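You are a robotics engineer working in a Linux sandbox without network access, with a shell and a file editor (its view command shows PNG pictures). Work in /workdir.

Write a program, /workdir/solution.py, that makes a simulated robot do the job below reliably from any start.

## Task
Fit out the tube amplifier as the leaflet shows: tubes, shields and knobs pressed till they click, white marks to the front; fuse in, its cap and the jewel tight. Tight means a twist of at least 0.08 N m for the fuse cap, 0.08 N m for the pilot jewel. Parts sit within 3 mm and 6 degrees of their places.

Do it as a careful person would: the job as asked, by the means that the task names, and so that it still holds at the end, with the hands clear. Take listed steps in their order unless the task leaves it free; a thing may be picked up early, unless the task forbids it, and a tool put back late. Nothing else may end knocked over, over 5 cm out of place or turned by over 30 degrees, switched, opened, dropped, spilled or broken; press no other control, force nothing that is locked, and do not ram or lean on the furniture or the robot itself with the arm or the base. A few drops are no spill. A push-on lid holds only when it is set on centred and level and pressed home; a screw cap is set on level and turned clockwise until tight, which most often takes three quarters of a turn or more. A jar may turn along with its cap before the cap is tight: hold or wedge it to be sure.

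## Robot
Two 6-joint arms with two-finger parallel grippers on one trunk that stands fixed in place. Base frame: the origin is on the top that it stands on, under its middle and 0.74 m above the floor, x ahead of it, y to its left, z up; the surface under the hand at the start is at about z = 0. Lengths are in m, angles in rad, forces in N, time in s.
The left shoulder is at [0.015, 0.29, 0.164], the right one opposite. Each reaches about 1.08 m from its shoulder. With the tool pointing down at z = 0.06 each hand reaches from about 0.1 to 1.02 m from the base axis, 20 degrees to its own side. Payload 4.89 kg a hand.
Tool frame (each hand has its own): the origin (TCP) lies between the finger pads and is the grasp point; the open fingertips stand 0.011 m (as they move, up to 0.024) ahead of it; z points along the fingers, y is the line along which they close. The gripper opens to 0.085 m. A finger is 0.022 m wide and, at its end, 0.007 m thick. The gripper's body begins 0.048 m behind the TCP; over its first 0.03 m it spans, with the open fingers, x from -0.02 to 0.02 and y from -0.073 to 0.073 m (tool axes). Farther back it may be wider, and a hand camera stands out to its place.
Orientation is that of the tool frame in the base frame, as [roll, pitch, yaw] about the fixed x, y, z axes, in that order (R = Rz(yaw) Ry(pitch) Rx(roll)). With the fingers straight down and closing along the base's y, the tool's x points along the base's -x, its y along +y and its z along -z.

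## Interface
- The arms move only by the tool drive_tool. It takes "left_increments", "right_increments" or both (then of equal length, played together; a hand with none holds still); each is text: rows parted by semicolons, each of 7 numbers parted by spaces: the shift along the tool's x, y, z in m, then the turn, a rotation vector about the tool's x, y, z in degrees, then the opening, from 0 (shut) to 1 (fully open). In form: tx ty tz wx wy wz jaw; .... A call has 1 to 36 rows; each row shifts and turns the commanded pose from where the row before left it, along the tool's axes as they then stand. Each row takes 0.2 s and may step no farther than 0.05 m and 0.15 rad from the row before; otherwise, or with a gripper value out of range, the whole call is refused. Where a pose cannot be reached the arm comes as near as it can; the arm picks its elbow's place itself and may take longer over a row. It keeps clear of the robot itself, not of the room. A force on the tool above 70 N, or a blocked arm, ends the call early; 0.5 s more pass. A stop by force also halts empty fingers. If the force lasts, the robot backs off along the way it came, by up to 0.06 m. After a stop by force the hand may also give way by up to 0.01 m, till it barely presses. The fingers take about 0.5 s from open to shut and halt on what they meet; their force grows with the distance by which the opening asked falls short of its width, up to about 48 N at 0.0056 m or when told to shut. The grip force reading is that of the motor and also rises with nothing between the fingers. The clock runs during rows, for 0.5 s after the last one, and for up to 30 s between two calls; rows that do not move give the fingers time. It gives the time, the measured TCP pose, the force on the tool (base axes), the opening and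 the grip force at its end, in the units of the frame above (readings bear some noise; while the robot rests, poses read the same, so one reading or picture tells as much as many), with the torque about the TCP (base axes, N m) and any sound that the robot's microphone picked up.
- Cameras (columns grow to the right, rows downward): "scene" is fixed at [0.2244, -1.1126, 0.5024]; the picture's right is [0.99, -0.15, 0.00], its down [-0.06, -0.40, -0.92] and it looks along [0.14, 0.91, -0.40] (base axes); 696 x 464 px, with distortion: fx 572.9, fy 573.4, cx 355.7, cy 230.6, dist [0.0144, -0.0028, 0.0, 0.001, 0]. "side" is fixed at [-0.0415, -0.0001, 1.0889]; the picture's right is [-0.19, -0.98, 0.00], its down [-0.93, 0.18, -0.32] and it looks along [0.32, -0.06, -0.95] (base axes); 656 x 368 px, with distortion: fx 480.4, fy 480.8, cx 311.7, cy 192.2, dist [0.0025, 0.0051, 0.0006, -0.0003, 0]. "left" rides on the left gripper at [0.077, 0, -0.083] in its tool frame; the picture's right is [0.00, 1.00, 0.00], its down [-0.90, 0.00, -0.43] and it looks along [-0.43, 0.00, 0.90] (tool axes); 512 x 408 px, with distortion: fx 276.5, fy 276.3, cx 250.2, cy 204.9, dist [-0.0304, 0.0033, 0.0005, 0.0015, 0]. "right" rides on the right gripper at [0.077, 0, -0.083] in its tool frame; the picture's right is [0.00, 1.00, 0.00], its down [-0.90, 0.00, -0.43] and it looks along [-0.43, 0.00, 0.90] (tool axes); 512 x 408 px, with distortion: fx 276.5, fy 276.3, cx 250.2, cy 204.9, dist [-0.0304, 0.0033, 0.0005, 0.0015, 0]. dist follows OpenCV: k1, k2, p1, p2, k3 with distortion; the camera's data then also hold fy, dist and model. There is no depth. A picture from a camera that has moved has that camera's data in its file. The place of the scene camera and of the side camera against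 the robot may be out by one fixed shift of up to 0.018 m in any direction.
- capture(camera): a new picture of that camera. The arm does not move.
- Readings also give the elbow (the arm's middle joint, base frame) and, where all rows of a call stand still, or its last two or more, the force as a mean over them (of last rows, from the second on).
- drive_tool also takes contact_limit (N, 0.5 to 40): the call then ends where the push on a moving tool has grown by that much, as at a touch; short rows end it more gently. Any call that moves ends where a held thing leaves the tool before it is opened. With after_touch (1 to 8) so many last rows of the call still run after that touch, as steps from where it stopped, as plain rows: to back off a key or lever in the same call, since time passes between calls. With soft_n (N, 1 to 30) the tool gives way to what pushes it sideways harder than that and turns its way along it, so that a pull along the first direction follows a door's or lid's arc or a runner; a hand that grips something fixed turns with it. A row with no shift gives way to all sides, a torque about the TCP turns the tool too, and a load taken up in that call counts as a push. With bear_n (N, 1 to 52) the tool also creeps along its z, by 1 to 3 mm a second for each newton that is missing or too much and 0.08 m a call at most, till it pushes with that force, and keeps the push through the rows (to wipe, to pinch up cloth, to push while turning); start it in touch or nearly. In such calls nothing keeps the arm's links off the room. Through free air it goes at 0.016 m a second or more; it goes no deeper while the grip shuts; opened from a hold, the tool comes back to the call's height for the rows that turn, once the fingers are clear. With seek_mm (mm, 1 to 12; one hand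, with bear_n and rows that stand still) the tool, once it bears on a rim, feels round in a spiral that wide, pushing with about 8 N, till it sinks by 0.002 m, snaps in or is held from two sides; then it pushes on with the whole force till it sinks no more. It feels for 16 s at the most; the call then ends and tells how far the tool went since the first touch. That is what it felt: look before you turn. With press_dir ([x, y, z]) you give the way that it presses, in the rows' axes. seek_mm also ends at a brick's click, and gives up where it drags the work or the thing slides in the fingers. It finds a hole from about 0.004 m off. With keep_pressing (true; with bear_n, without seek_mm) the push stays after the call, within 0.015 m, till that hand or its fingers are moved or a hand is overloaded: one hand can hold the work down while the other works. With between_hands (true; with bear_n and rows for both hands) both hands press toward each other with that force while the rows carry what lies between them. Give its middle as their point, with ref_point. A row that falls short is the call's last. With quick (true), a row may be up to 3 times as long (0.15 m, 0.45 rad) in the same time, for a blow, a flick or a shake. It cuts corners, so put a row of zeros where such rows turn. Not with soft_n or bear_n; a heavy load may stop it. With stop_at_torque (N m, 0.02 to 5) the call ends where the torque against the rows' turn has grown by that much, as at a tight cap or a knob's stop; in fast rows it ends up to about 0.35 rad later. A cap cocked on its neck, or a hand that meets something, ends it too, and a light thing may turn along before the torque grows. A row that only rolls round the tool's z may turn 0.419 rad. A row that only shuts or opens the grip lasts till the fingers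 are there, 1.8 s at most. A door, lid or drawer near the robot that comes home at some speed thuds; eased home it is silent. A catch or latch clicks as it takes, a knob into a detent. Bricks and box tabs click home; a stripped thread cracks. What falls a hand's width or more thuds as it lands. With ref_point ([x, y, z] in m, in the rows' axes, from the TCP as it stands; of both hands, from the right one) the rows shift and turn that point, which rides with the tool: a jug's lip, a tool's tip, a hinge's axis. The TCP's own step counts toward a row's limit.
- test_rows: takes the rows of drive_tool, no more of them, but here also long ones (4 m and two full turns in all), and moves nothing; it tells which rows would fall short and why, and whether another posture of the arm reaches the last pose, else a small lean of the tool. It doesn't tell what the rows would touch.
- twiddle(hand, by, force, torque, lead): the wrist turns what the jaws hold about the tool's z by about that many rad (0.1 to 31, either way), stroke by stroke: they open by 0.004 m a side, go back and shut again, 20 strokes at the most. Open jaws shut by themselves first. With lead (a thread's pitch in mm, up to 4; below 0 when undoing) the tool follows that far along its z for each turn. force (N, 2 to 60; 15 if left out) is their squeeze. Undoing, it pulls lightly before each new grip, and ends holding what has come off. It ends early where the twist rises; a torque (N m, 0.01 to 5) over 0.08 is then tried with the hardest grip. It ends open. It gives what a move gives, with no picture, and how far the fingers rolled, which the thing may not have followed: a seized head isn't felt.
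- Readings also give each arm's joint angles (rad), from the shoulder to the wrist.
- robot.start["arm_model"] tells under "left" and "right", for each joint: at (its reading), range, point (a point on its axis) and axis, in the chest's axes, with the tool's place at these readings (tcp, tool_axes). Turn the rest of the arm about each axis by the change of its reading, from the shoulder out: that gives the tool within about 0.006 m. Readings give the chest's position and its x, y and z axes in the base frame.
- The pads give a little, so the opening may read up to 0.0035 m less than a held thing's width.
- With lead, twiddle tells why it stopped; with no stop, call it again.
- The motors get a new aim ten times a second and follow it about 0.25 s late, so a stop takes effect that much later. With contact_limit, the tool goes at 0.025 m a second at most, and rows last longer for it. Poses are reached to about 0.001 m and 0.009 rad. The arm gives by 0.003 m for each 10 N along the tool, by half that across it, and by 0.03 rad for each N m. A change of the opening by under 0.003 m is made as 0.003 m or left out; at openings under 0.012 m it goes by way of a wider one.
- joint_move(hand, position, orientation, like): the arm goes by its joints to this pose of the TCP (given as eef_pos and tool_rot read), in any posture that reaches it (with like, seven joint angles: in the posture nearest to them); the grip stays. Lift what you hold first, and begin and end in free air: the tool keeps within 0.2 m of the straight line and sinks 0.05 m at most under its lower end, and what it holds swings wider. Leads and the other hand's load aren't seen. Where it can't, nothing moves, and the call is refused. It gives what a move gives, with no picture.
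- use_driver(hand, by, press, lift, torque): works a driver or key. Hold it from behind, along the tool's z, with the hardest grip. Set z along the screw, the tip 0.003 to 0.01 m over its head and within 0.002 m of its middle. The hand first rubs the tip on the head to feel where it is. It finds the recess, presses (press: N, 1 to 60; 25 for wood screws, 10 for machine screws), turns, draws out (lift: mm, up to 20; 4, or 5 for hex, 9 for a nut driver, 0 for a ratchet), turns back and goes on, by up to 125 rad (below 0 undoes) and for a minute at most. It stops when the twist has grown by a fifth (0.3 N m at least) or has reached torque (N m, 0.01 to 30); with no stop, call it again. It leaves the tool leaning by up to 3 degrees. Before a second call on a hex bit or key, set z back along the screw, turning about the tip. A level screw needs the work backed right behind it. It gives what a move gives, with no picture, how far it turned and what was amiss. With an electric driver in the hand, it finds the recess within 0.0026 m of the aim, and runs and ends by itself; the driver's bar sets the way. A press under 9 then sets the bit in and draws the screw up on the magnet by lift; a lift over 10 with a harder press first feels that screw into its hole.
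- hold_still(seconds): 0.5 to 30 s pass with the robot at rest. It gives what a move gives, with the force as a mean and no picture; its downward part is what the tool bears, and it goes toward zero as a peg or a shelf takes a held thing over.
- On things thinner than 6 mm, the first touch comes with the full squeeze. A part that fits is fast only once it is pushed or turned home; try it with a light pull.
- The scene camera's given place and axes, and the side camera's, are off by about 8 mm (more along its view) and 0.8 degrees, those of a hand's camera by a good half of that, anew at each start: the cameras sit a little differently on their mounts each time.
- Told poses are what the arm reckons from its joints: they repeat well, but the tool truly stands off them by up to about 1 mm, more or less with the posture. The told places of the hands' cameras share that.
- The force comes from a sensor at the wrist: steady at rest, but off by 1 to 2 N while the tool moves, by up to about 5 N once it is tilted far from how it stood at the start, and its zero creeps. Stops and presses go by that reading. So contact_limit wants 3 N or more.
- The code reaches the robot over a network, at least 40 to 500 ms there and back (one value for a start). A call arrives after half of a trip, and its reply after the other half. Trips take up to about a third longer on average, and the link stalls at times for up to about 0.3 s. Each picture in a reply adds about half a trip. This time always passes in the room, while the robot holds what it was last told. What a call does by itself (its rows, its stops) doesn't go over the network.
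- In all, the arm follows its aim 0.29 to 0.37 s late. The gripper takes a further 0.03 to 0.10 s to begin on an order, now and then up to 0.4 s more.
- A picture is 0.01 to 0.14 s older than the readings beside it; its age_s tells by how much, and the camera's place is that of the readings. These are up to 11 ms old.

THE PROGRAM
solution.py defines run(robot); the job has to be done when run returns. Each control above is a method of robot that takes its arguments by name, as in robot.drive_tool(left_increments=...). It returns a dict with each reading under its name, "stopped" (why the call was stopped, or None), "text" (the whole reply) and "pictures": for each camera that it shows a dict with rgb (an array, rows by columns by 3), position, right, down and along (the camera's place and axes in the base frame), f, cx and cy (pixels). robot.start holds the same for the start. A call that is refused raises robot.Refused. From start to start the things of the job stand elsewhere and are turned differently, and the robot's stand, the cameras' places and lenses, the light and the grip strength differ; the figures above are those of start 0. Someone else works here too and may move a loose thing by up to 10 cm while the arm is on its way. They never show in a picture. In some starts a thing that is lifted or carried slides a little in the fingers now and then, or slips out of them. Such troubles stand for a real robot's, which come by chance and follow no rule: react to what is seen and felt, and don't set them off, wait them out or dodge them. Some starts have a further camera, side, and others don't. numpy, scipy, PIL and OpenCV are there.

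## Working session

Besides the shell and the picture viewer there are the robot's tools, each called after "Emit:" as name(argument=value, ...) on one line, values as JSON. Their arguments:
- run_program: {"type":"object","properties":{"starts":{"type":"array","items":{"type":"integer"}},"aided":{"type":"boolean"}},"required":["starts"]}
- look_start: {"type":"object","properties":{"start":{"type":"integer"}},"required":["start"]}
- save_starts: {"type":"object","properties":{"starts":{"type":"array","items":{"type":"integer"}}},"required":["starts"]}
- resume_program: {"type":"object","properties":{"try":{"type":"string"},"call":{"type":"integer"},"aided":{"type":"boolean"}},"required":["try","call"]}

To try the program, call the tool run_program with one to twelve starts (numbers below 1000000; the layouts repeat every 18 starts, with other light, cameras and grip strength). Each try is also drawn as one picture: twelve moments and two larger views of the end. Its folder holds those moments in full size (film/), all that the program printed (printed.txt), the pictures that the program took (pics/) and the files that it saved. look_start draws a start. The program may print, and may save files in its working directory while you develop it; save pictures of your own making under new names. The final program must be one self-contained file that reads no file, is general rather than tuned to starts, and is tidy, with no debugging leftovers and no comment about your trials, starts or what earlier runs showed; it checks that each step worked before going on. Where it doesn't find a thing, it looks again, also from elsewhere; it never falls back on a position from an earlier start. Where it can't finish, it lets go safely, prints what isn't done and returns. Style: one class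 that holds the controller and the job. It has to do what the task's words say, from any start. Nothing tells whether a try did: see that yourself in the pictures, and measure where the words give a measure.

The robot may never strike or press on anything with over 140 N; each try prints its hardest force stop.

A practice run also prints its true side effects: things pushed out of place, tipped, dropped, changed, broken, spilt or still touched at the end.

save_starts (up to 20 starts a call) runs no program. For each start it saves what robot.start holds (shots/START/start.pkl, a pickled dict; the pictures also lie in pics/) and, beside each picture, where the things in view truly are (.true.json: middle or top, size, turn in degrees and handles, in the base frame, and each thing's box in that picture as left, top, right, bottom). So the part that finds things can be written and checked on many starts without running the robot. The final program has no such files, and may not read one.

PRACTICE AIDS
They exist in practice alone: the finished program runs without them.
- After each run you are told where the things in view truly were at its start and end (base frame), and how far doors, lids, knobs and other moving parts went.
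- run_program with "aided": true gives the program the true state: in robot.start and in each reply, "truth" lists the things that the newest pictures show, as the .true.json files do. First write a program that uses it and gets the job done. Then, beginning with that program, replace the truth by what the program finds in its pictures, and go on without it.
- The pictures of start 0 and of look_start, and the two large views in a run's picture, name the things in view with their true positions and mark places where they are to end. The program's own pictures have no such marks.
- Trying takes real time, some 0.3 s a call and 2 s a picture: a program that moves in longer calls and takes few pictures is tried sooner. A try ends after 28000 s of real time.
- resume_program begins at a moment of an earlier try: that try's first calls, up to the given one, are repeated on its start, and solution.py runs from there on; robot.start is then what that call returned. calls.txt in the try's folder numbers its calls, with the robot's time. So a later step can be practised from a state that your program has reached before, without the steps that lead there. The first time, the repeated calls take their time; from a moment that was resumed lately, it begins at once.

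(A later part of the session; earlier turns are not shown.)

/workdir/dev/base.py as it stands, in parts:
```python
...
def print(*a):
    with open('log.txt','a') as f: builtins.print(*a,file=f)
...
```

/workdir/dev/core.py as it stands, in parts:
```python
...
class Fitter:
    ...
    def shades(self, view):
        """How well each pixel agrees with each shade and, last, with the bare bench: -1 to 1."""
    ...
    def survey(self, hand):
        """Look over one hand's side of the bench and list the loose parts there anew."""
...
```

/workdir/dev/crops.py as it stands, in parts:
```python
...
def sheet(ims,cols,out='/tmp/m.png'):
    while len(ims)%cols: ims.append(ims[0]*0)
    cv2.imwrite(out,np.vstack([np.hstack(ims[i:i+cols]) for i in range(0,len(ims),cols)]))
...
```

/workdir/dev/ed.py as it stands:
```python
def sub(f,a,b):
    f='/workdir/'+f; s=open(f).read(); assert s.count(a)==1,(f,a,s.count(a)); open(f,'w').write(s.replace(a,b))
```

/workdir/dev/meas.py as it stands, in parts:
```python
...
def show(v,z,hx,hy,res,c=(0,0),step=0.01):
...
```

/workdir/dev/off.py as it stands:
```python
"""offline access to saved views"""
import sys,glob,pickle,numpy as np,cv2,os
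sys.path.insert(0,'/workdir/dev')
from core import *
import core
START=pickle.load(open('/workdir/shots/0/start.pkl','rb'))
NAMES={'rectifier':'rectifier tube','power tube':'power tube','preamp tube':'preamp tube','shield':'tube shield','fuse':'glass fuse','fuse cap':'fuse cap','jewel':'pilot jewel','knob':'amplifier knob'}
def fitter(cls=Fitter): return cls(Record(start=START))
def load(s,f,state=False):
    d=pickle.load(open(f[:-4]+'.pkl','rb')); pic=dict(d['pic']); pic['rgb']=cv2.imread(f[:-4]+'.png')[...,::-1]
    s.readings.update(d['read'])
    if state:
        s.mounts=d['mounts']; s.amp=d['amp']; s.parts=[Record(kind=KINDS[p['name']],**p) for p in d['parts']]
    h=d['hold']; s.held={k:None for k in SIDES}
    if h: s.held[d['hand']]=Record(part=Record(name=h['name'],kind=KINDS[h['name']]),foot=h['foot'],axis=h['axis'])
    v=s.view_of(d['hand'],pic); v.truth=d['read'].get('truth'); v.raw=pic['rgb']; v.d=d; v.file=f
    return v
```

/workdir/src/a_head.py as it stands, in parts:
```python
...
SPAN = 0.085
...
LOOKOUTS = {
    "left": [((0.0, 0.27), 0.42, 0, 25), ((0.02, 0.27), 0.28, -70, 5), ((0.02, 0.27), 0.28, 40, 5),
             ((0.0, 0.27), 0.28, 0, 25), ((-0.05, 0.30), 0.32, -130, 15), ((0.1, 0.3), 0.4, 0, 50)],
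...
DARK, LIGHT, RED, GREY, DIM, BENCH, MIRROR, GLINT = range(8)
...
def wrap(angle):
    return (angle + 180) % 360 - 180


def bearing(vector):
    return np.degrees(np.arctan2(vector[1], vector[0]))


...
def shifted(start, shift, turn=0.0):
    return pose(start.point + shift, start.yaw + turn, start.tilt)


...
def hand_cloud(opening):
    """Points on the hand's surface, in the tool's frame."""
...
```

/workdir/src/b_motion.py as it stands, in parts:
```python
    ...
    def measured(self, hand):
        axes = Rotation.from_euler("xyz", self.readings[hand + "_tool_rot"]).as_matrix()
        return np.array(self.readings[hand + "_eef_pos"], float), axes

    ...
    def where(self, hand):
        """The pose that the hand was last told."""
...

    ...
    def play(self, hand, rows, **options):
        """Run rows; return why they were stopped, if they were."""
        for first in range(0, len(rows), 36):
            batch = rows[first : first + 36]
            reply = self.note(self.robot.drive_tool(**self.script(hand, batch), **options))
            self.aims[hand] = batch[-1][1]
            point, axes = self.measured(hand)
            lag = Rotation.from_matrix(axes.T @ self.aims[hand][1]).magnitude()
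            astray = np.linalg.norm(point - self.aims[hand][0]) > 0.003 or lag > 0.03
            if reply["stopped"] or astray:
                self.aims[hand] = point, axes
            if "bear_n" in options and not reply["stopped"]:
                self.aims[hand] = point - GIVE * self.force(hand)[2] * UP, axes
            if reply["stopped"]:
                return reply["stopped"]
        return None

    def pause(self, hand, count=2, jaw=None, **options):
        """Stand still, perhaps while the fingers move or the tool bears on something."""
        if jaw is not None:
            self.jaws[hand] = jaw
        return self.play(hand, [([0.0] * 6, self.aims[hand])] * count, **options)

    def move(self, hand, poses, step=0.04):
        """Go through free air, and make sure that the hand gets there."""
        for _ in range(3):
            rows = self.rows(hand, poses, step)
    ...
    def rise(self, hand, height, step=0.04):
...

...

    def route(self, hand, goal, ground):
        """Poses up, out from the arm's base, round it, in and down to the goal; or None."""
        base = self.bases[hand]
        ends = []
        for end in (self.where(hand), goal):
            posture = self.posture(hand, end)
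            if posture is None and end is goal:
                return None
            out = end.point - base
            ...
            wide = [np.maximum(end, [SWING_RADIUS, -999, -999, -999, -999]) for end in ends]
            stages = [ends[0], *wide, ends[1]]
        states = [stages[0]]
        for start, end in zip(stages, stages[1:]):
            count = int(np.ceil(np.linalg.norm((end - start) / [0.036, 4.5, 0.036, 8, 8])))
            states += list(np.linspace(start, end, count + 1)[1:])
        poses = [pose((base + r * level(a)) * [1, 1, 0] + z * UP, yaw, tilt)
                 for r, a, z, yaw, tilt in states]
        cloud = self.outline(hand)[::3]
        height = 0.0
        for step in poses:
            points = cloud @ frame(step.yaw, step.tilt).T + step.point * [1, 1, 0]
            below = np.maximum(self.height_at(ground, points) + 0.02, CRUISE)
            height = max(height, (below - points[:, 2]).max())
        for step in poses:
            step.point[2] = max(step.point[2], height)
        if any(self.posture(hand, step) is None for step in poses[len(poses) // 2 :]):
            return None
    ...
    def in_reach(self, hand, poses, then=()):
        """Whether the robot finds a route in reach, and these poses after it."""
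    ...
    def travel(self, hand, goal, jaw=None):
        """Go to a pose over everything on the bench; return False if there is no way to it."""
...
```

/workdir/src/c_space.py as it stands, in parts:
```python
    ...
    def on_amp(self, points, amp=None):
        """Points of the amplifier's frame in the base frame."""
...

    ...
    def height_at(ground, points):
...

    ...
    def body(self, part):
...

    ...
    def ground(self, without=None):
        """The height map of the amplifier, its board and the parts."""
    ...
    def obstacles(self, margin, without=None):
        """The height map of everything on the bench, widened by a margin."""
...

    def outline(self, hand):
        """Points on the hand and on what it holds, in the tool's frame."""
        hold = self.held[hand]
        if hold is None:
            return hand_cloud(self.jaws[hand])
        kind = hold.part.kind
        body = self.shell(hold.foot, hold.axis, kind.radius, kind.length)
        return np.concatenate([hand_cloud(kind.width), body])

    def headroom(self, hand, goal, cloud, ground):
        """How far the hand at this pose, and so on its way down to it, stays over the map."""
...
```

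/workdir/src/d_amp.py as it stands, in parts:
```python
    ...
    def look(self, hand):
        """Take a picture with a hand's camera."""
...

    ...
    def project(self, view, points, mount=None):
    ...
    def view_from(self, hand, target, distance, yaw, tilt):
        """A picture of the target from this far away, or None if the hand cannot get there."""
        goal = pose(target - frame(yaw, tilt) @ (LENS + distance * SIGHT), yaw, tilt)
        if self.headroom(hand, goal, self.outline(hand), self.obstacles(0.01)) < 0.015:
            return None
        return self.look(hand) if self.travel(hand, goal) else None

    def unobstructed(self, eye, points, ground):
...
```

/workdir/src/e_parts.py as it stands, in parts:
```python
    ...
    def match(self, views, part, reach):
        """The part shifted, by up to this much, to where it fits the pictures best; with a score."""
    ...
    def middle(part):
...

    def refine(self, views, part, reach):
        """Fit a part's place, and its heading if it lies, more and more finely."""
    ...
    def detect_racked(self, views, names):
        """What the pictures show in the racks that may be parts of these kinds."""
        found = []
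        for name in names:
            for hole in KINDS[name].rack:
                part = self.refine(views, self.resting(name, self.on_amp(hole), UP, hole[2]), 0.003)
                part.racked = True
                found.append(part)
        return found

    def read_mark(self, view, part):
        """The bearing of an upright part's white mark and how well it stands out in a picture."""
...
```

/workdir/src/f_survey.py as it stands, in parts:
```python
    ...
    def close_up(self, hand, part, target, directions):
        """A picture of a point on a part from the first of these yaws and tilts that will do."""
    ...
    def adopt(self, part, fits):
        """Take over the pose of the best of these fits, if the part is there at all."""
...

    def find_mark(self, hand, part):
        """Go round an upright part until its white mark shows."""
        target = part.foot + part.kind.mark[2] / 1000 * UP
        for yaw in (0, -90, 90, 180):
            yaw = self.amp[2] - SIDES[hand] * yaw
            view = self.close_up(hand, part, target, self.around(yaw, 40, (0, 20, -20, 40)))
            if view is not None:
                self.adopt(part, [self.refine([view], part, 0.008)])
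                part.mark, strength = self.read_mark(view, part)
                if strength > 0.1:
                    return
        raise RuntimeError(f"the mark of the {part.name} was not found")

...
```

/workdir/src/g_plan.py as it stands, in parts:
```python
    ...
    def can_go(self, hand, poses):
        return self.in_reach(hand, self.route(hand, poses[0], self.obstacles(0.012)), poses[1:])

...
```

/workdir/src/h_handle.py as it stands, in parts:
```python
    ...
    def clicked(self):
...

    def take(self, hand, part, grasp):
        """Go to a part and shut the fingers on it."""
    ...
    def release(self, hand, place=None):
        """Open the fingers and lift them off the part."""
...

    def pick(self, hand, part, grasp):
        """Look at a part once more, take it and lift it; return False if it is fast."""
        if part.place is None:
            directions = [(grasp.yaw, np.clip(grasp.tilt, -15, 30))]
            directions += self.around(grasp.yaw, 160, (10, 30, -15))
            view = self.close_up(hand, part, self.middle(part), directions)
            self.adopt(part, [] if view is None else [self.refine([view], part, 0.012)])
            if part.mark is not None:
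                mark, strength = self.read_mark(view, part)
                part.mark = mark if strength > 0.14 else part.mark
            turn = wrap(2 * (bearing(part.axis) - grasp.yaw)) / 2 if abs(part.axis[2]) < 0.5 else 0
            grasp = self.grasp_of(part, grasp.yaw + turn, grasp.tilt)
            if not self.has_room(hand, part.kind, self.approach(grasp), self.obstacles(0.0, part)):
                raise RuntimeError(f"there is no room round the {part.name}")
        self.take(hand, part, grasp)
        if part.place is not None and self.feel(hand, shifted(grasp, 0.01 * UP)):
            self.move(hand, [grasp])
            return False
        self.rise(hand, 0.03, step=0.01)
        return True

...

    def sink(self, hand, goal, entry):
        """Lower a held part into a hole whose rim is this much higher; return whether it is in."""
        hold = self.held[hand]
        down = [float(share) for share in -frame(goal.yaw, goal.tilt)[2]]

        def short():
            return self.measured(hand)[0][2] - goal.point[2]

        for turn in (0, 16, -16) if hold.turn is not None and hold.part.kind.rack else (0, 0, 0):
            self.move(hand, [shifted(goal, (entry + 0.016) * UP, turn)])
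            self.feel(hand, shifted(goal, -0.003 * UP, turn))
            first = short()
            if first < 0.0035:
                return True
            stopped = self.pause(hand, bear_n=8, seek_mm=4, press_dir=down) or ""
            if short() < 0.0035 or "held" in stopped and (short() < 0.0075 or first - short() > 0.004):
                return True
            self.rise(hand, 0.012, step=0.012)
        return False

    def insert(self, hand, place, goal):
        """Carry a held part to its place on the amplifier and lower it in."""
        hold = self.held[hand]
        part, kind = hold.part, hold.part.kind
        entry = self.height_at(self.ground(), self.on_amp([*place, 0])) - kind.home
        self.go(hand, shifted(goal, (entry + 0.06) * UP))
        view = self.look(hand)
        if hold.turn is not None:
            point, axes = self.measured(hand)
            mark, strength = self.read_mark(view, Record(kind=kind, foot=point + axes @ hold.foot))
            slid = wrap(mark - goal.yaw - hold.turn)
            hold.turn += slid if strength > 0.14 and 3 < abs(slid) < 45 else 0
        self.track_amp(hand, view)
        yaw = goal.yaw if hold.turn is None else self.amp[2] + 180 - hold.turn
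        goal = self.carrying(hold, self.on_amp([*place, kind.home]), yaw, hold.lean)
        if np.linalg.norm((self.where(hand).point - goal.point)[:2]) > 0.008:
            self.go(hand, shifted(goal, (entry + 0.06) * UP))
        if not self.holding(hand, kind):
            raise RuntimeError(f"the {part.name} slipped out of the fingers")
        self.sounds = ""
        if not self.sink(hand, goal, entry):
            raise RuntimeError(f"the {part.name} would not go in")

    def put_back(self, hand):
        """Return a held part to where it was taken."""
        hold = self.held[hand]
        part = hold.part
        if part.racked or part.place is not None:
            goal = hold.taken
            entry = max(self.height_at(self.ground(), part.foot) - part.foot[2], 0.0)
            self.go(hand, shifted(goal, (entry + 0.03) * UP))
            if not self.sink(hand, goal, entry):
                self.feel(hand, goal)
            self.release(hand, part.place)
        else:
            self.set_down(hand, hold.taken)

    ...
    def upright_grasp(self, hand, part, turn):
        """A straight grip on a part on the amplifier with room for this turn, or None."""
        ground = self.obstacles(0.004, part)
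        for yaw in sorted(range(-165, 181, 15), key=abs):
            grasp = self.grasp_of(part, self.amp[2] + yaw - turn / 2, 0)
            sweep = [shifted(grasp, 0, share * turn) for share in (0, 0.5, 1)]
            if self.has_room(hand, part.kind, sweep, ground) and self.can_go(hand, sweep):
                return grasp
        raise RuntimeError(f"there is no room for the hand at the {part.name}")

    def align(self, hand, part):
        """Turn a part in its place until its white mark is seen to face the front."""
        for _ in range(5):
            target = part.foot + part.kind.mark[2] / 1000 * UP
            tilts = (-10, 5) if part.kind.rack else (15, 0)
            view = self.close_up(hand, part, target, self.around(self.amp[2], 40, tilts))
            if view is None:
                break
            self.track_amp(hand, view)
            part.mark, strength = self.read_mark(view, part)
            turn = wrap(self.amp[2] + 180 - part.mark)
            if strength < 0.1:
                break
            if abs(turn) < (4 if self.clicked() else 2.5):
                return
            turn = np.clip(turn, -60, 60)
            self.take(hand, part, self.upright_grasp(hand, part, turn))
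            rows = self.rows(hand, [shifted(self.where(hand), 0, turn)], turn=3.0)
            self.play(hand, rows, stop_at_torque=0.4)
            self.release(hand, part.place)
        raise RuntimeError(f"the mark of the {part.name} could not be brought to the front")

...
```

```bash
cd /workdir && cat dev/ov.py && cat > dev/sv.py <<'E'
"""sv.py run cols scale n n n: views with shade maps beside them"""
from crops import *
run=sys.argv[1]; cols=int(sys.argv[2]); sc=float(sys.argv[3]); s=fitter(); ims=[]; shade=os.environ.get('SH')
for f in sorted(glob.glob('/workdir/runs/%s/v*survey.png'%run))[:8]: s.shades(load(s,f,True))
for n in sys.argv[4:]:
    f=glob.glob('/workdir/runs/%s/v%03d_*.png'%(run,int(n)))[0]; v=load(s,f,True); im=v.raw[...,::-1].copy()
    for p in s.parts:
        px=s.project(v,s.body(p))
        if np.abs(px).max()<900: cv2.polylines(im,[cv2.convexHull(px.astype(np.int32))],True,(0,255,255),1)
    L=[im]
    if shade: s.shades(v); L.append(np.uint8(127+127*np.clip(np.dstack([v.shades[DARK],v.shades[BENCH],v.shades[RED]]),-1,1)))
    for im in L:
        im=cv2.resize(im[::-1,::-1],None,fx=sc,fy=sc); cv2.putText(im,os.path.basename(f)[:-4],(3,12),0,.45,(255,255,0)); ims.append(im)
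sheet(ims,cols)
E
rm -f /tmp/m.png; cd dev; SH=1 python sv.py 023_start7 4 0.75 6 23 29 31
```

```text
from crops import *
def overlay(s,v,p,r,size=250,shade=False):
    z=size/(2*r); c=s.project(v,s.middle(p))
    src=(255*(v.raw[...,::-1]/255)**0.7).astype(np.uint8)
    if shade: s.shades(v); src=np.uint8(127+127*np.dstack([v.shades[DARK],v.shades[LIGHT],v.shades[RED]]))
    im=crop(src,c,r,z); rings=s.shell(np.zeros(3),p.axis,1.0,0)[:24]
    for a,b,cc,d,sh in p.kind.bands:
        for h,rr in((a,b),(cc,d)):
            for q in (c+r-s.project(v,p.foot+(h*p.axis+rr*rings)/1000))*z: cv2.circle(im,(int(round(q[0])),int(round(q[1]))),0,(0,255,255) if not shade else (255,255,255),-1)
    return im
if __name__=='__main__':
  s=fitter(); ims=[]; ims2=[]
  for f in sys.argv[1:]:
    run,n=f.split('/'); f=glob.glob(f'../runs/022_start{run}/v*{n}.png')[0]
    for g in sorted(glob.glob(os.path.dirname(f)+'/v*survey.png')): s.shades(load(s,g,True))
    v=load(s,f,True); name=tagname(f); t=near_truth(s,v,name); c=np.array(t['centre']); k=KINDS[name]
    axs=[UP] if t['tilt']<45 else [-UP] if t['tilt']>135 else [level(t['yaw'])] if name=='shield' else [level(t['yaw']+e) for e in(90,-90)]
    floor=0 if c[2]<0.015 else 0.012 if name not in('rectifier','power tube') else 0.014
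    p=max((s.match([v],s.resting(name,c,a,floor),0.0001) for a in axs),key=lambda p:p.score)
    r=22+k.length*400; ims.append(overlay(s,v,p,r)); ims2.append(overlay(s,v,p,r,shade=True))
  sheet(ims[:6]+ims2[:6]+ims[6:]+ims2[6:],6)
```

View /tmp/m.png

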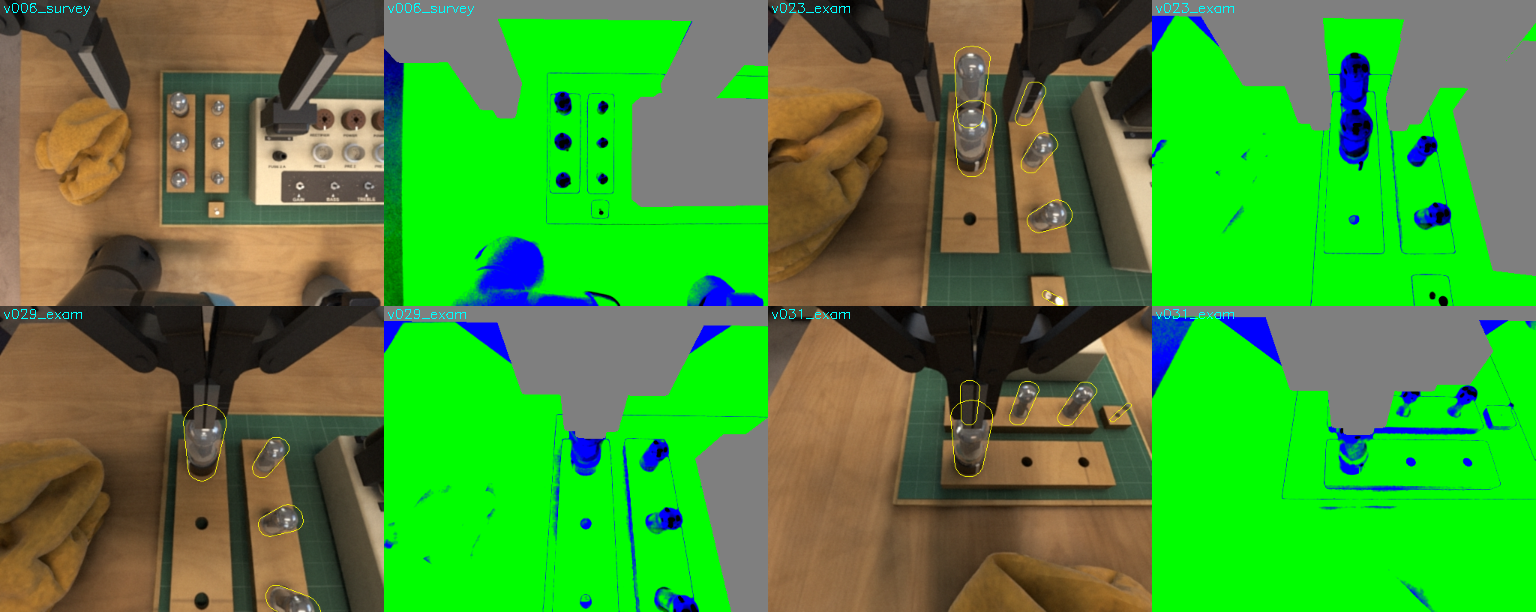

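```bash
cd /workdir/dev && python - <<'E'
from ed import sub
sub('src/b_motion.py','''        if jaw is not None:
            self.jaws[hand] = jaw
        poses = self.route(hand, goal, self.obstacles(0.012))
        if not self.in_reach(hand, poses):
            return False
        self.move(hand, poses)
''','''        jaw = self.jaws[hand] if jaw is None else jaw
        poses = self.route(hand, goal, jaw)
        if not self.in_reach(hand, poses):
            return False
        if jaw != self.jaws[hand]:
            self.move(hand, poses[:1])
            self.jaws[hand] = jaw
        self.move(hand, poses)
''')
sub('src/b_motion.py','def route(self, hand, goal, ground):','def route(self, hand, goal, jaw):')
sub('src/b_motion.py','''        cloud = self.outline(hand)[::3]
''','''        cloud, ground = self.outline(hand, jaw)[::3], self.obstacles(0.012)
''')
sub('src/c_space.py','def outline(self, hand):','def outline(self, hand, jaw):')
sub('src/c_space.py','return hand_cloud(self.jaws[hand])','return hand_cloud(jaw)')
sub('src/g_plan.py','self.route(hand, poses[0], self.obstacles(0.012))','self.route(hand, poses[0], SPAN)')
sub('src/d_amp.py','''        if self.headroom(hand, goal, self.outline(hand), self.obstacles(0.01)) < 0.015:
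            return None
        return self.look(hand) if self.travel(hand, goal) else None
''','''        jaw = SPAN if self.held[hand] is None else 0.0
        if self.headroom(hand, goal, self.outline(hand, jaw), self.obstacles(0.01)) < 0.015:
            return None
        return self.look(hand) if self.travel(hand, goal, jaw) else None
''')
sub('src/f_survey.py','''    def find_mark(''','''    def locate(self, view, part):
        """Bring a part's place up to date from a close picture; a rack leaves it little play."""
        if view is None:
            raise RuntimeError(f"the {part.name} cannot be seen")
        if part.racked:
            part.foot = self.match([view], part, 0.0015).foot
        else:
            self.adopt(part, [self.refine([view], part, 0.012)])

    def find_mark(''')
sub('src/f_survey.py','''                self.adopt(part, [self.refine([view], part, 0.008)])
                part.mark, strength = self.read_mark(view, part)
                if strength > 0.1:
''','''                seen = Record(**vars(part))
                self.locate(view, seen)
                part.mark, strength = self.read_mark(view, seen)
                if strength > 0.08:
''')
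sub('src/h_handle.py','''            view = self.close_up(hand, part, self.middle(part), directions)
            self.adopt(part, [] if view is None else [self.refine([view], part, 0.012)])
''','''            view = self.close_up(hand, part, self.middle(part), directions)
            self.locate(view, part)
''')
sub('src/h_handle.py','''        self.take(hand, part, grasp)
        if part.place is not None and''','''        self.take(hand, part, grasp)
        if part.mark is not None:
            self.held[hand].shown = self.mark_in_hand(hand, self.look(hand))
        if part.place is not None and''')
sub('src/h_handle.py','''            point, axes = self.measured(hand)
            mark, strength = self.read_mark(view, Record(kind=kind, foot=point + axes @ hold.foot))
            slid = wrap(mark - goal.yaw - hold.turn)
            hold.turn += slid if strength > 0.14 and 3 < abs(slid) < 45 else 0
''','''            slid = wrap(self.mark_in_hand(hand, view) - hold.shown)
            hold.turn += slid if 2.5 < abs(slid) < 60 else 0
''')
sub('src/h_handle.py','''    def pick(self''','''    def mark_in_hand(self, hand, view):
        """The bearing of a held part's mark from the hand's yaw, or NaN if it does not show."""
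        hold = self.held[hand]
        point, axes = self.measured(hand)
        aloft = Record(kind=hold.part.kind, foot=point + axes @ hold.foot)
        mark, strength = self.read_mark(view, aloft)
        return mark - bearing(axes[:, 1]) + 90 if strength > 0.12 else np.nan

    def pick(self''')
sub('src/h_handle.py','''            if abs(turn) < (4 if self.clicked() else 2.5):
                return
            turn = np.clip(turn, -60, 60)
            self.take(hand, part, self.upright_grasp(hand, part, turn))
            rows = self.rows(hand, [shifted(self.where(hand), 0, turn)], turn=3.0)
            self.play(hand, rows, stop_at_torque=0.4)
            self.release(hand, part.place)
''','''            if abs(turn) < (4.5 if self.clicked() else 2.0):
                return
            turn = np.clip(turn, -60, 60)
            self.take(hand, part, self.upright_grasp(hand, part, turn))
            goal = shifted(self.where(hand), 0, turn)
            if self.clicked():
                self.rise(hand, 0.024, step=0.004)
                if not self.sink(hand, goal, self.rim(part.foot)):
                    raise RuntimeError(f"the {part.name} would not go back in")
            else:
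                self.play(hand, self.rows(hand, [goal], turn=3.0), stop_at_torque=0.3)
            self.release(hand, part.place)
''')
sub('src/h_handle.py','''        entry = self.height_at(self.ground(), self.on_amp([*place, 0])) - kind.home
''','''        entry = self.rim(self.on_amp([*place, kind.home]))
''')
sub('src/h_handle.py','''            entry = max(self.height_at(self.ground(), part.foot) - part.foot[2], 0.0)
''','''            entry = self.rim(part.foot)
''')
sub('src/h_handle.py','''    def sink(self''','''    def rim(self, foot):
        """How far over this point a part's foot first meets its hole or its post."""
        return max(self.height_at(self.ground(), foot) - foot[2], 0.0)

    def sink(self''')
sub('src/e_parts.py','''                part.racked = True
''','''                part.racked, part.score = True, part.score + 0.2
''')
sub('src/a_head.py','((0.02, 0.27), 0.28, -70, 5), ((0.02, 0.27), 0.28, 40, 5)','((0.02, 0.27), 0.28, -70, -5), ((0.02, 0.27), 0.28, 40, -5)')
sub('src/h_handle.py','''        """A straight grip on a part on the amplifier with room for this turn, or None."""''','''        """A straight grip on a part on the amplifier, with room for this turn."""''')
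E
cd .. && sh dev/mk.sh x3 && cat > /tmp/t.py <<'E'
import sys; sys.path.insert(0,'/workdir/dev')
from crops import *
for run in sorted(glob.glob('/workdir/runs/02[23]*')):
    s=fitter(); vs=[v for v in (load(s,f,True) for f in sorted(glob.glob(run+'/v*survey.png'))[:3]) if v.hand=='left']; s.parts=[]
    if not vs: continue
    F=s.detect_racked(vs,['rectifier','power tube','preamp tube','fuse']); print(run[-8:],len(vs),[round(float(p.score),2) for p in F])
E
python /tmp/t.py
```

```text
_start37 3 [0.77, 0.6, 0.57, 0.5, 0.86, 0.93, 0.8, 0.85, 0.9, 0.96]
_start42 3 [0.78, 0.63, 0.6, 0.5, 0.87, 0.94, 0.83, 0.86, 0.92, 1.01]
_start44 3 [0.71, 0.56, 0.51, 0.45, 0.8, 0.87, 0.75, 0.83, 0.84, 1.02]
_start45 3 [0.79, 0.61, 0.58, 0.5, 0.87, 0.95, 0.81, 0.86, 0.92, 0.9]
_start46 3 [0.81, 0.65, 0.61, 0.52, 0.89, 0.96, 0.87, 0.89, 0.94, 0.85]
_start48 3 [0.81, 0.64, 0.6, 0.54, 0.91, 0.98, 0.91, 0.91, 0.98, 0.99]
_start49 3 [0.76, 0.61, 0.59, 0.51, 0.86, 0.95, 0.79, 0.85, 0.92, 1.01]
_start51 3 [0.79, 0.63, 0.57, 0.52, 0.86, 0.94, 0.83, 0.85, 0.87, 1.04]
3_start0 3 [0.76, 0.7, 0.67, 0.57, 0.88, 0.95, 0.89, 0.92, 0.96, 1.03]
3_start7 3 [0.74, 0.65, 0.61, 0.59, 0.85, 0.92, 0.85, 0.83, 0.89, 1.09]
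```

Emit:
run_program(starts=[7,0], aided=true)

```text
start 7: the program ran to its end; ended at 714 s after 458 calls; force stops 0; side effects: none; picture: runs/024_start7/film.png
truly, at the start (base frame, m): rectifier tube middle [0.26, 0.305, 0.052], turned -40.0 degrees; power tube middle [0.39, 0.305, 0.06], turned -150.0 degrees; power tube middle [0.325, 0.305, 0.06], turned -65.0 degrees; preamp tube middle [0.39, 0.235, 0.04], turned -90.0 degrees; tube shield middle [0.425, -0.225, 0.04], turned -90.0 degrees; preamp tube middle [0.325, 0.235, 0.04], turned -90.0 degrees; tube shield middle [0.359, -0.225, 0.04], turned -90.0 degrees; preamp tube middle [0.26, 0.235, 0.04], turned -90.0 degrees; tube shield middle [0.293, -0.225, 0.04], turned -90.0 degrees; fuse cap middle [0.367, -0.3, 0.025], turned -90.0 degrees; pilot jewel middle [0.329, -0.348, 0.023], turned -111.0 degrees; amplifier knob middle [0.225, -0.225, 0.022], turned -55.0 degrees; amplifier knob middle [0.31, -0.3, 0.022], turned -140.0 degrees; amplifier knob middle [0.249, -0.3, 0.022], turned -20.0 degrees; amplifier knob middle [0.188, -0.3, 0.022], turned -110.0 degrees; amplifier leaflet middle [0.592, -0.424, 0.133], turned -89.0 degrees
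truly, at the end (base frame, m): glass fuse middle [0.195, 0.235, 0.028], turned -90.0 degrees; rectifier tube middle [0.366, 0.056, 0.105], turned -88.0 degrees; power tube middle [0.366, -0.056, 0.113], turned -87.0 degrees; power tube middle [0.366, 0.0, 0.113], turned -86.0 degrees; preamp tube middle [0.308, -0.056, 0.096], turned -121.0 degrees; tube shield middle [0.308, 0.056, 0.102], turned -89.0 degrees; preamp tube middle [0.308, 0.0, 0.096], turned -78.0 degrees; tube shield middle [0.308, 0.0, 0.102], turned -135.0 degrees; preamp tube middle [0.308, 0.056, 0.096], turned -90.0 degrees; tube shield middle [0.308, -0.056, 0.102], turned -92.0 degrees; fuse cap middle [0.367, -0.3, 0.025], turned -90.0 degrees; pilot jewel middle [0.329, -0.348, 0.023], turned -111.0 degrees; amplifier knob middle [0.225, -0.225, 0.022], turned -55.0 degrees; amplifier knob middle [0.31, -0.3, 0.022], turned -140.0 degrees; amplifier knob middle [0.249, -0.3, 0.022], turned -20.0 degrees; amplifier knob middle [0.188, -0.3, 0.022], turned -110.0 degrees
Looking again, since the fuse cannot be seen.
Looking again, since the fuse cannot be seen.
Looking again, since the fuse cannot be seen.
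Looking again, since the fuse cannot be seen.
Looking again, since the fuse cannot be seen.
Gave up, since the fuse cannot be seen. Not fitted: 1 x fuse, 1 x fuse cap, 1 x jewel, 4 x knob.

start 0: the program ran to its end; ended at 721 s after 482 calls; force stops 0; side effects: none; picture: runs/024_start0/film.png
truly, at the start (base frame, m): rectifier tube middle [0.31, 0.205, 0.052], turned -40.0 degrees; power tube middle [0.44, 0.205, 0.06], turned -150.0 degrees; power tube middle [0.375, 0.205, 0.06], turned -65.0 degrees; preamp tube middle [0.44, 0.135, 0.04], turned -90.0 degrees; tube shield middle [0.475, -0.325, 0.04], turned -90.0 degrees; preamp tube middle [0.375, 0.135, 0.04], turned -90.0 degrees; tube shield middle [0.409, -0.325, 0.04], turned -90.0 degrees; preamp tube middle [0.31, 0.135, 0.04], turned -90.0 degrees; tube shield middle [0.354, -0.316, 0.027], turned 53.0 degrees; fuse cap middle [0.415, -0.43, 0.025], turned -93.0 degrees; pilot jewel middle [0.503, -0.369, 0.023], turned -120.0 degrees; amplifier knob middle [0.275, -0.325, 0.022], turned -55.0 degrees; amplifier knob middle [0.36, -0.4, 0.022], turned -140.0 degrees; amplifier knob middle [0.299, -0.4, 0.022], turned -20.0 degrees; amplifier knob middle [0.238, -0.4, 0.022], turned -110.0 degrees; amplifier leaflet middle [0.635, -0.49, 0.133], turned -90.0 degrees
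truly, at the end (base frame, m): glass fuse middle [0.245, 0.135, 0.028], turned -90.0 degrees; rectifier tube middle [0.416, -0.044, 0.105], turned -90.0 degrees; power tube middle [0.416, -0.156, 0.113], turned -91.0 degrees; power tube middle [0.416, -0.1, 0.113], turned -89.0 degrees; preamp tube middle [0.358, -0.156, 0.096], turned -121.0 degrees; tube shield middle [0.358, -0.044, 0.102], turned -90.0 degrees; preamp tube middle [0.358, -0.1, 0.096], turned -76.0 degrees; tube shield middle [0.358, -0.1, 0.102], turned -135.0 degrees; preamp tube middle [0.358, -0.044, 0.096], turned -90.0 degrees; tube shield middle [0.358, -0.156, 0.102], turned -108.0 degrees; fuse cap middle [0.415, -0.43, 0.025], turned -93.0 degrees; pilot jewel middle [0.503, -0.369, 0.023], turned -120.0 degrees; amplifier knob middle [0.275, -0.325, 0.022], turned -55.0 degrees; amplifier knob middle [0.36, -0.4, 0.022], turned -140.0 degrees; amplifier knob middle [0.299, -0.4, 0.022], turned -20.0 degrees; amplifier knob middle [0.238, -0.4, 0.022], turned -110.0 degrees
Looking again, since the fuse cannot be seen.
Looking again, since the fuse cannot be seen.
Looking again, since the fuse cannot be seen.
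Looking again, since the fuse cannot be seen.
Looking again, since the fuse cannot be seen.
Gave up, since the fuse cannot be seen. Not fitted: 1 x fuse, 1 x fuse cap, 1 x jewel, 4 x knob.
```

```bash
cd /workdir && grep -v '^       ' runs/024_start7/log.txt | cut -c1-170 | grep -v 'seen\|examined\| insert \[\|FIT\|picked' | head -100
```

```text
  41.1 #26 survey left amp [ 3.116e-01  3.000e-04 -6.000e-02]
  46.1 #29    mark v9 exam 156.5/0.02 | truth d[1.1 1.6 0.5] mark -130 T0
  52.2 #32    mark v10 exam -126.9/0.12 | truth d[1.3 1.6 0.5] mark -130 T0
  52.2 #34  plan rectifier (0.056, 0.056) [261.9 306.6  80.3] y38 t0 home cpu 0.2 calls 2
  58.0 #37    mark v11 pick -129.6/0.17 | truth d[1.4 2.  0.5] mark -130 T0
  68.7 #44    mark v12 pick -132.8/0.22 
  76.2 #49    mark v13 insert 173.4/0.23 
  80.6 #51    feel True [-0.6 -0.8 16.1] F [-0.2 -0.3 -0.5]
  83.6 #52     {'bear_n': 8, 'seek_mm': 4} [366.9  55.7 134.1] y-9.1 F [ 0.5 -0.3  1.2] Tz -0.01  or is held from two sides; the commanded pose is now the measured one CL
  90.5 #58    mark v14 align -178.7/0.21 | truth d[ 1.2  1.  -0. ] mark -178 T0
  90.5 #58 DONE rectifier
  94.7 #61    mark v15 exam -155.9/0.18 | truth d[1.6 1.7 0.5] mark -155 T0
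  94.7 #63  plan power tube (0.056, 0.0) [326.6 306.2  96.2] y-21 t0 home cpu 0.3 calls 2
  98.4 #66    mark v16 pick 148.1/0.02 | truth d[1.1 1.4 0.5] mark -155 T0
 109.0 #73    mark v17 pick -165.2/0.13 
 116.2 #78    mark v18 insert 169.9/0.23 
 121.3 #80    feel True [-0.  -0.7  4.9] F [-0.3 -0.8  1.2]
 132.5 #89    amp moved [ 0.1 -0.8] -0.14 extra views 1
 132.5 #89    mark v19 align 176.8/0.22 | truth d[ 1.2  0.2 -1. ] mark -179 T0
 145.4 #97     {'stop_at_torque': 0.3} [3.668e+02 1.000e-01 1.487e+02] y1.5 F [ 0.1 -0.6  0.1] Tz -0.01  
 156.0 #106    amp moved [-0.2  0.1] -0.01 extra views 1
 156.0 #106    mark v21 align 179.4/0.22 | truth d[ 1.1  0.2 -1. ] mark -176 T0
 163.5 #111    feel True [-0.3  0.2  4.1] F [ 0.1 -0.2  0.8]
 165.5 #112     {'bear_n': 15} [ 3.679e+02 -3.000e-01  1.841e+02] y-0.1 F [-0.5  0.1 15.4] Tz 0.0  
 167.6 #113     {'bear_n': 25} [3.670e+02 1.000e-01 1.834e+02] y-0.1 F [-2.9  1.3 25.2] Tz -0.02  CLICK
 176.6 #121    amp moved [ 0.2 -0.3] -0.04 extra views 1
 176.6 #121    mark v23 align 179.4/0.21 | truth d[ 1.3 -0.1  0. ] mark -176 T0
 176.6 #121 DONE power tube
 181.5 #124    mark v25 exam -174.1/0.02 | truth d[1.3 1.9 0.5] mark 120 T0
 186.1 #127    mark v26 exam -88.6/0.02 | truth d[1.4 0.2 0.5] mark 120 T0
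 192.9 #130    mark v27 exam 118.8/0.14 | truth d[1.9 2.2 0.5] mark 120 T0
 192.9 #132  plan power tube (0.056, -0.056) [392.5 305.8  96.2] y-61 t0 home cpu 0.2 calls 2
 196.6 #135    mark v28 pick 121.1/0.20 | truth d[1.9 2.  0.5] mark 120 T0
 207.2 #142    mark v29 pick 115.5/0.23 
 214.9 #147    mark v30 insert 176.2/0.24 
 219.9 #149    feel True [-1.  -0.5  4.3] F [-0.4 -0.7  0.9]
 226.8 #155    mark v31 align 176.8/0.20 | truth d[ 1.4  0.2 -1. ] mark 179 T0
 239.6 #163     {'stop_at_torque': 0.3} [367.5 -55.7 149.2] y1.5 F [ 0.3 -0.2  0.1] Tz 0.0  
 246.5 #169    mark v32 align -179.7/0.19 | truth d[ 1.5  0.1 -1. ] mark -177 T0
 253.4 #174    feel True [-0.2  0.2  4.3] F [ 0.6 -0.1  0.4]
 255.4 #175     {'bear_n': 15} [367.8 -56.4 184.1] y0.0 F [ 0.2  0.8 15.3] Tz -0.01  
 257.5 #176     {'bear_n': 25} [367.5 -56.1 183.3] y-0.0 F [-4.1  4.  25. ] Tz -0.02  CLICK
 262.9 #181    mark v33 align -178.6/0.19 | truth d[1.2 0.3 0. ] mark -177 T0
 262.9 #181 DONE power tube
 262.9 #183  plan preamp tube (-0.002, 0.056) [261.6 236.2  62.3] y-0 t0 home cpu 0.2 calls 2
 289.6 #199    feel True [-0.3 -0.1  5. ] F [ 0.4 -0.4  0.9]
 298.5 #206    feel True [ 0.8 -0.6  4.8] F [-0.1 -0.1  1. ]
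 300.6 #207     {'bear_n': 15} [310.5  55.6 148.9] y-0.0 F [-3.1  2.6 15.9] Tz 0.0  CLICK
 301.8 #208 DONE preamp tube
 301.8 #210  plan preamp tube (-0.002, 0.0) [326.8 235.3  62.3] y-15 t0 home cpu 0.2 calls 2
 329.2 #227    feel True [-0.9 -0.   4.4] F [-0.3 -0.7  0.7]
 338.1 #234    feel True [ 0.7 -0.3  5. ] F [-0.1  0.3  0.3]
 340.1 #235     {'bear_n': 15} [ 3.106e+02 -3.000e-01  1.500e+02] y-0.0 F [-1.   0.3 14.7] Tz 0.0  
 342.2 #236     {'bear_n': 25} [ 3.101e+02 -2.000e-01  1.489e+02] y0.0 F [-2.2  0.7 24.7] Tz -0.01  CLICK
 343.4 #237 DONE preamp tube
 343.4 #239  plan preamp tube (-0.002, -0.056) [392.4 235.5  62.3] y30 t0 home cpu 0.2 calls 2
 372.0 #256    feel True [-0.1 -0.2  4.9] F [ 0.2 -0.6  0.7]
 380.8 #263    feel True [ 0.5 -0.7  4.8] F [-0.2 -0.7  0.9]
 382.9 #264     {'bear_n': 15} [310.2 -56.8 149.8] y-0.2 F [-0.3 -0.3 14.3] Tz -0.01  
 384.9 #265     {'bear_n': 25} [309.9 -56.7 148.9] y-0.2 F [-1.7  3.6 25.9] Tz -0.01  CLICK
 386.4 #266 DONE preamp tube
 447.9 #298 survey right amp [0.3093 0.0007 0.0558]
 447.9 #300  plan shield (-0.002, -0.056) [ 292.5 -224.2   67.7] y0 t0 home cpu 0.3 calls 2
 491.5 #316    feel True [ 0.8 -0.   4.6] F [ 0.4 -0.6  1.3]
 500.9 #323    feel True [-0.1  0.4  4.1] F [-0.1 -0.2  1.2]
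 502.9 #324     {'bear_n': 15} [307.1 -54.3 153.8] y0.1 F [-2.3 -1.1 14.6] Tz -0.02  
 505.0 #325     {'bear_n': 25} [306.7 -54.9 152.7] y0.1 F [-5.7 -4.9 26.2] Tz -0.01  CLICK
 506.4 #326 DONE shield
 506.4 #328  plan shield (-0.002, 0.0) [ 358.6 -223.9   67.7] y45 t0 home cpu 0.2 calls 2
 537.4 #345    feel True [ 0.7 -0.3  4.5] F [ 0.  -0.7  1.5]
 546.4 #352    feel True [0.4 0.7 3.9] F [-0.3 -0.1  1.3]
 548.4 #353     {'bear_n': 15} [307.9   1.8 153.6] y0.4 F [-0.6 -0.8 14.6] Tz -0.01  
 550.5 #354     {'bear_n': 25} [308.    1.8 152.7] y0.4 F [-4.7 -4.8 22.8] Tz -0.02  CLICK
 551.9 #355 DONE shield
 551.9 #357  plan shield (-0.002, 0.056) [ 424.5 -224.4   67.7] y0 t0 home cpu 0.2 calls 2
 582.5 #374    feel True [-0.6 -0.1  4.5] F [ 0.  -0.3  1.3]
 591.5 #381    feel True [ 0.1 -0.   4. ] F [-0.3  0.1  1.4]
 593.5 #382     {'bear_n': 15} [307.7  56.8 153.8] y0.2 F [-1.7 -0.4 14.6] Tz -0.03  
 595.6 #383     {'bear_n': 25} [307.3  56.7 152.6] y0.2 F [-4.7 -5.  25.1] Tz -0.02  CLICK
 597.0 #384 DONE shield
 603.8 #390  plan fuse (-0.008, 0.132) [196.8 236.7  57.5] y15 t0 home cpu 0.3 calls 4
 626.1 #402 survey left amp [0.3092 0.0005 0.0639]
 626.1 #404  plan fuse (-0.008, 0.132) [196.9 236.9  57.5] y0 t0 home cpu 0.2 calls 2
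 644.6 #414 survey left amp [0.3092 0.0005 0.0639]
 644.6 #416  plan fuse (-0.008, 0.132) [196.9 236.6  57.5] y0 t0 home cpu 0.3 calls 2
 663.4 #426 survey left amp [0.3092 0.0005 0.0639]
 663.4 #428  plan fuse (-0.008, 0.132) [196.9 236.6  57.5] y0 t0 home cpu 0.3 calls 2
 682.2 #438 survey left amp [0.3092 0.0005 0.0639]
 682.2 #440  plan fuse (-0.008, 0.132) [196.9 236.6  57.5] y0 t0 home cpu 0.3 calls 2
 700.8 #450 survey left amp [0.3092 0.0005 0.0639]
 700.8 #452  plan fuse (-0.008, 0.132) [196.9 236.9  57.5] y0 t0 home cpu 0.2 calls 2
 713.4 #458 END cpu 35
```

```bash
cd /workdir && sed -n '/survey right/,/FIT fuse/p' runs/024_start0/log.txt | cut -c1-170 | head -70; tail -1 runs/024_start0/log.txt
```

```text
 355.8 #253 survey right amp [ 0.3593 -0.0994  0.236 ]
       shield foot[ 474.1 -324.4   12. ] ax[0. 0. 1.] mark None sc 0.93
       shield foot[ 408.2 -324.3   12. ] ax[0. 0. 1.] mark None sc 0.90
       shield foot[ 346.2 -342.6   27. ] ax[0.56 0.83 0.  ] mark None sc 0.85
       knob foot[ 358.9 -399.6   12. ] ax[0. 0. 1.] mark None sc 0.83
       fuse cap foot[ 414.5 -429.2   12. ] ax[0. 0. 1.] mark None sc 0.81
       knob foot[ 297.6 -399.9   12. ] ax[0. 0. 1.] mark None sc 0.81
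       knob foot[ 236.6 -400.2   12. ] ax[0. 0. 1.] mark None sc 0.80
       knob foot[ 272.4 -325.1   12. ] ax[0. 0. 1.] mark None sc 0.77
       jewel foot[ 502.8 -367.9   12. ] ax[0. 0. 1.] mark None sc 0.68
 355.8 #253 FIT shield foot[ 408.2 -324.3   12. ] ax[0. 0. 1.] mark None sc 0.90 (-0.002, 0.0)
 355.8 #253  examined shield foot[ 408.2 -324.3   12. ] ax[0. 0. 1.] mark None sc 0.90 | truth d[-0.8  0.7 -0.5] mark -180 T0
 355.8 #255  plan shield (-0.002, 0.0) [ 408.2 -324.3   67.7] y45 t0 home cpu 0.2 calls 2
 364.2 #258    seen shield foot[ 408.6 -324.3   12. ] ax[0. 0. 1.] mark None sc 0.94 | truth d[-0.4  0.7 -0.5] mark -180 T0
 375.9 #265  picked True open 0.0287 foot [-0.9  0.  54.5]
 375.9 #266  insert [356.5 -99.5 128.5] y0 t0
 388.9 #272    feel True [ 0.3 -0.1  7.3] F [ 0.7 -0.4 -0.7]
 395.4 #273     {'bear_n': 8, 'seek_mm': 4} [358.3 -99.8 129.8] y-0.1 F [-1.6  0.9  0.4] Tz 0.03  or is held from two sides; the commanded pose is now the measured one 
 403.9 #280    feel True [0.6 0.3 4.1] F [ 0.6 -0.2  0.8]
 405.9 #281     {'bear_n': 15} [358.1 -99.2 153.9] y0.4 F [-2.4 -0.6 15.4] Tz 0.02  
 407.9 #282     {'bear_n': 25} [358.5 -98.7 153.4] y0.4 F [-3.5  0.1 24.7] Tz 0.02  
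 409.9 #283     {'bear_n': 33} [357.5 -99.3 152.3] y0.3 F [-6.  -1.7 30.8] Tz 0.01  CLICK
 411.3 #284 DONE shield
 411.3 #284 FIT shield foot[ 474.1 -324.4   12. ] ax[0. 0. 1.] mark None sc 0.93 (-0.002, 0.056)
 411.3 #284  examined shield foot[ 474.1 -324.4   12. ] ax[0. 0. 1.] mark None sc 0.93 | truth d[-0.9  0.6 -0.5] mark -180 T0
 411.3 #286  plan shield (-0.002, 0.056) [ 474.1 -324.4   67.7] y0 t0 home cpu 0.3 calls 2
 417.1 #290    seen shield foot[ 474.9 -324.4   12. ] ax[0. 0. 1.] mark None sc 0.92 | truth d[-0.1  0.6 -0.5] mark -180 T0
 429.2 #297  picked True open 0.0297 foot [ 0.2  0.  57.3]
 429.2 #298  insert [356.9 -43.7 131.3] y0 t-0
 441.0 #303    feel True [ 0.6 -0.   4.5] F [0.1 0.6 1.1]
 449.5 #310    feel True [-0.1  0.1  4. ] F [-0.1  0.1  0.4]
 451.5 #311     {'bear_n': 15} [357.3 -43.1 152.9] y0.3 F [-1.9 -2.1 14.8] Tz 0.04  CLICK
 452.7 #312 DONE shield
 452.7 #312 FIT shield foot[ 346.2 -342.6   27. ] ax[0.56 0.83 0.  ] mark None sc 0.85 (-0.002, -0.056)
 468.1 #322    end v48 0.44 cos -0.70
 468.1 #322  examined shield foot[ 346.4 -343.    27. ] ax[0.59 0.81 0.  ] mark None sc 0.85 | truth d[-0.5  1.3  0. ] mark -126 T90
 468.1 #324  plan shield (-0.002, -0.056) [ 363.9 -318.9   40.5] y54 t-20 lying cpu 0.5 calls 2
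 471.4 #327    seen shield foot[ 346.  -343.4   27. ] ax[0.59 0.81 0.  ] mark None sc 0.91 | truth d[-0.9  0.9  0. ] mark -126 T90
 483.6 #334  picked True open 0.029 foot [32.2 -0.   3.1]
 483.6 #335  set down [ 430.  -519.7   28.9] y-90 t-20
 493.6 #338    feel True [-0.9 -0.5  6.2] F [ 0.1 -0.4  0.3]
 523.3 #353    end v52 0.07 cos 0.82
 523.3 #353    end v53 -1.56 cos -0.70
 523.3 #353  examined shield foot[ 429.6 -489.4   15. ] ax[-0. -1. -0.] mark None sc 0.75 | truth d[0.6 2.1 0. ] mark 91 T90
 523.3 #355  plan shield (-0.002, -0.056) [ 429.6 -530.8   28.5] y90 t-30 upright cpu 0.3 calls 2
 526.9 #358    seen shield foot[ 428.  -490.6   15. ] ax[ 0.03 -1.    0.  ] mark None sc 0.82 | truth d[0.  0.9 0. ] mark 91 T90
 539.6 #365  picked True open 0.029 foot [-29.3   0.   31.4]
 539.6 #366  set down [ 459.  -518.4   41. ] y-150 t60
 553.6 #370    feel True [0.5 1.  5.7] F [1.2 0.2 0.7]
 571.9 #379    end v55 1.19 cos 0.93
 571.9 #379    end v56 1.49 cos 0.99
 571.9 #379  examined shield foot[ 470.  -510.3    0. ] ax[0. 0. 1.] mark None sc 0.91 | truth d[ 0.   0.7 -0.5] mark 162 T0
 571.9 #381  plan shield (-0.002, -0.056) [ 470.  -510.3   55.7] y0 t0 home cpu 0.2 calls 2
 579.3 #384    seen shield foot[ 470.  -510.7    0. ] ax[0. 0. 1.] mark None sc 0.92 | truth d[ 0.   0.3 -0.5] mark 162 T0
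 592.0 #391  picked True open 0.029 foot [ 0.3  0.  55.5]
 592.0 #392  insert [ 357.8 -155.7  129.5] y0 t-0
 604.5 #397    feel True [ 0.9 -0.4  4.3] F [0.1 0.2 1. ]
 613.0 #404    feel True [ 0.4 -0.3  4.1] F [-0.1 -0.1  0.6]
 615.0 #405     {'bear_n': 15} [ 358.  -155.6  153.8] y0.2 F [-2.  -0.9 15.4] Tz 0.0  
 617.0 #406     {'bear_n': 25} [ 358.3 -155.6  153.5] y0.2 F [-3.8 -0.1 25.4] Tz 0.01  
 619.1 #407     {'bear_n': 33} [ 357.8 -155.5  152.6] y0.2 F [-7.1 -1.2 34.1] Tz 0.02  CLICK
 620.6 #408 DONE shield
 626.8 #411 FIT fuse foot[245.8 134.3  12. ] ax[0. 0. 1.] mark None sc 1.04 (-0.008, 0.132)
 720.7 #482 END cpu 26
```

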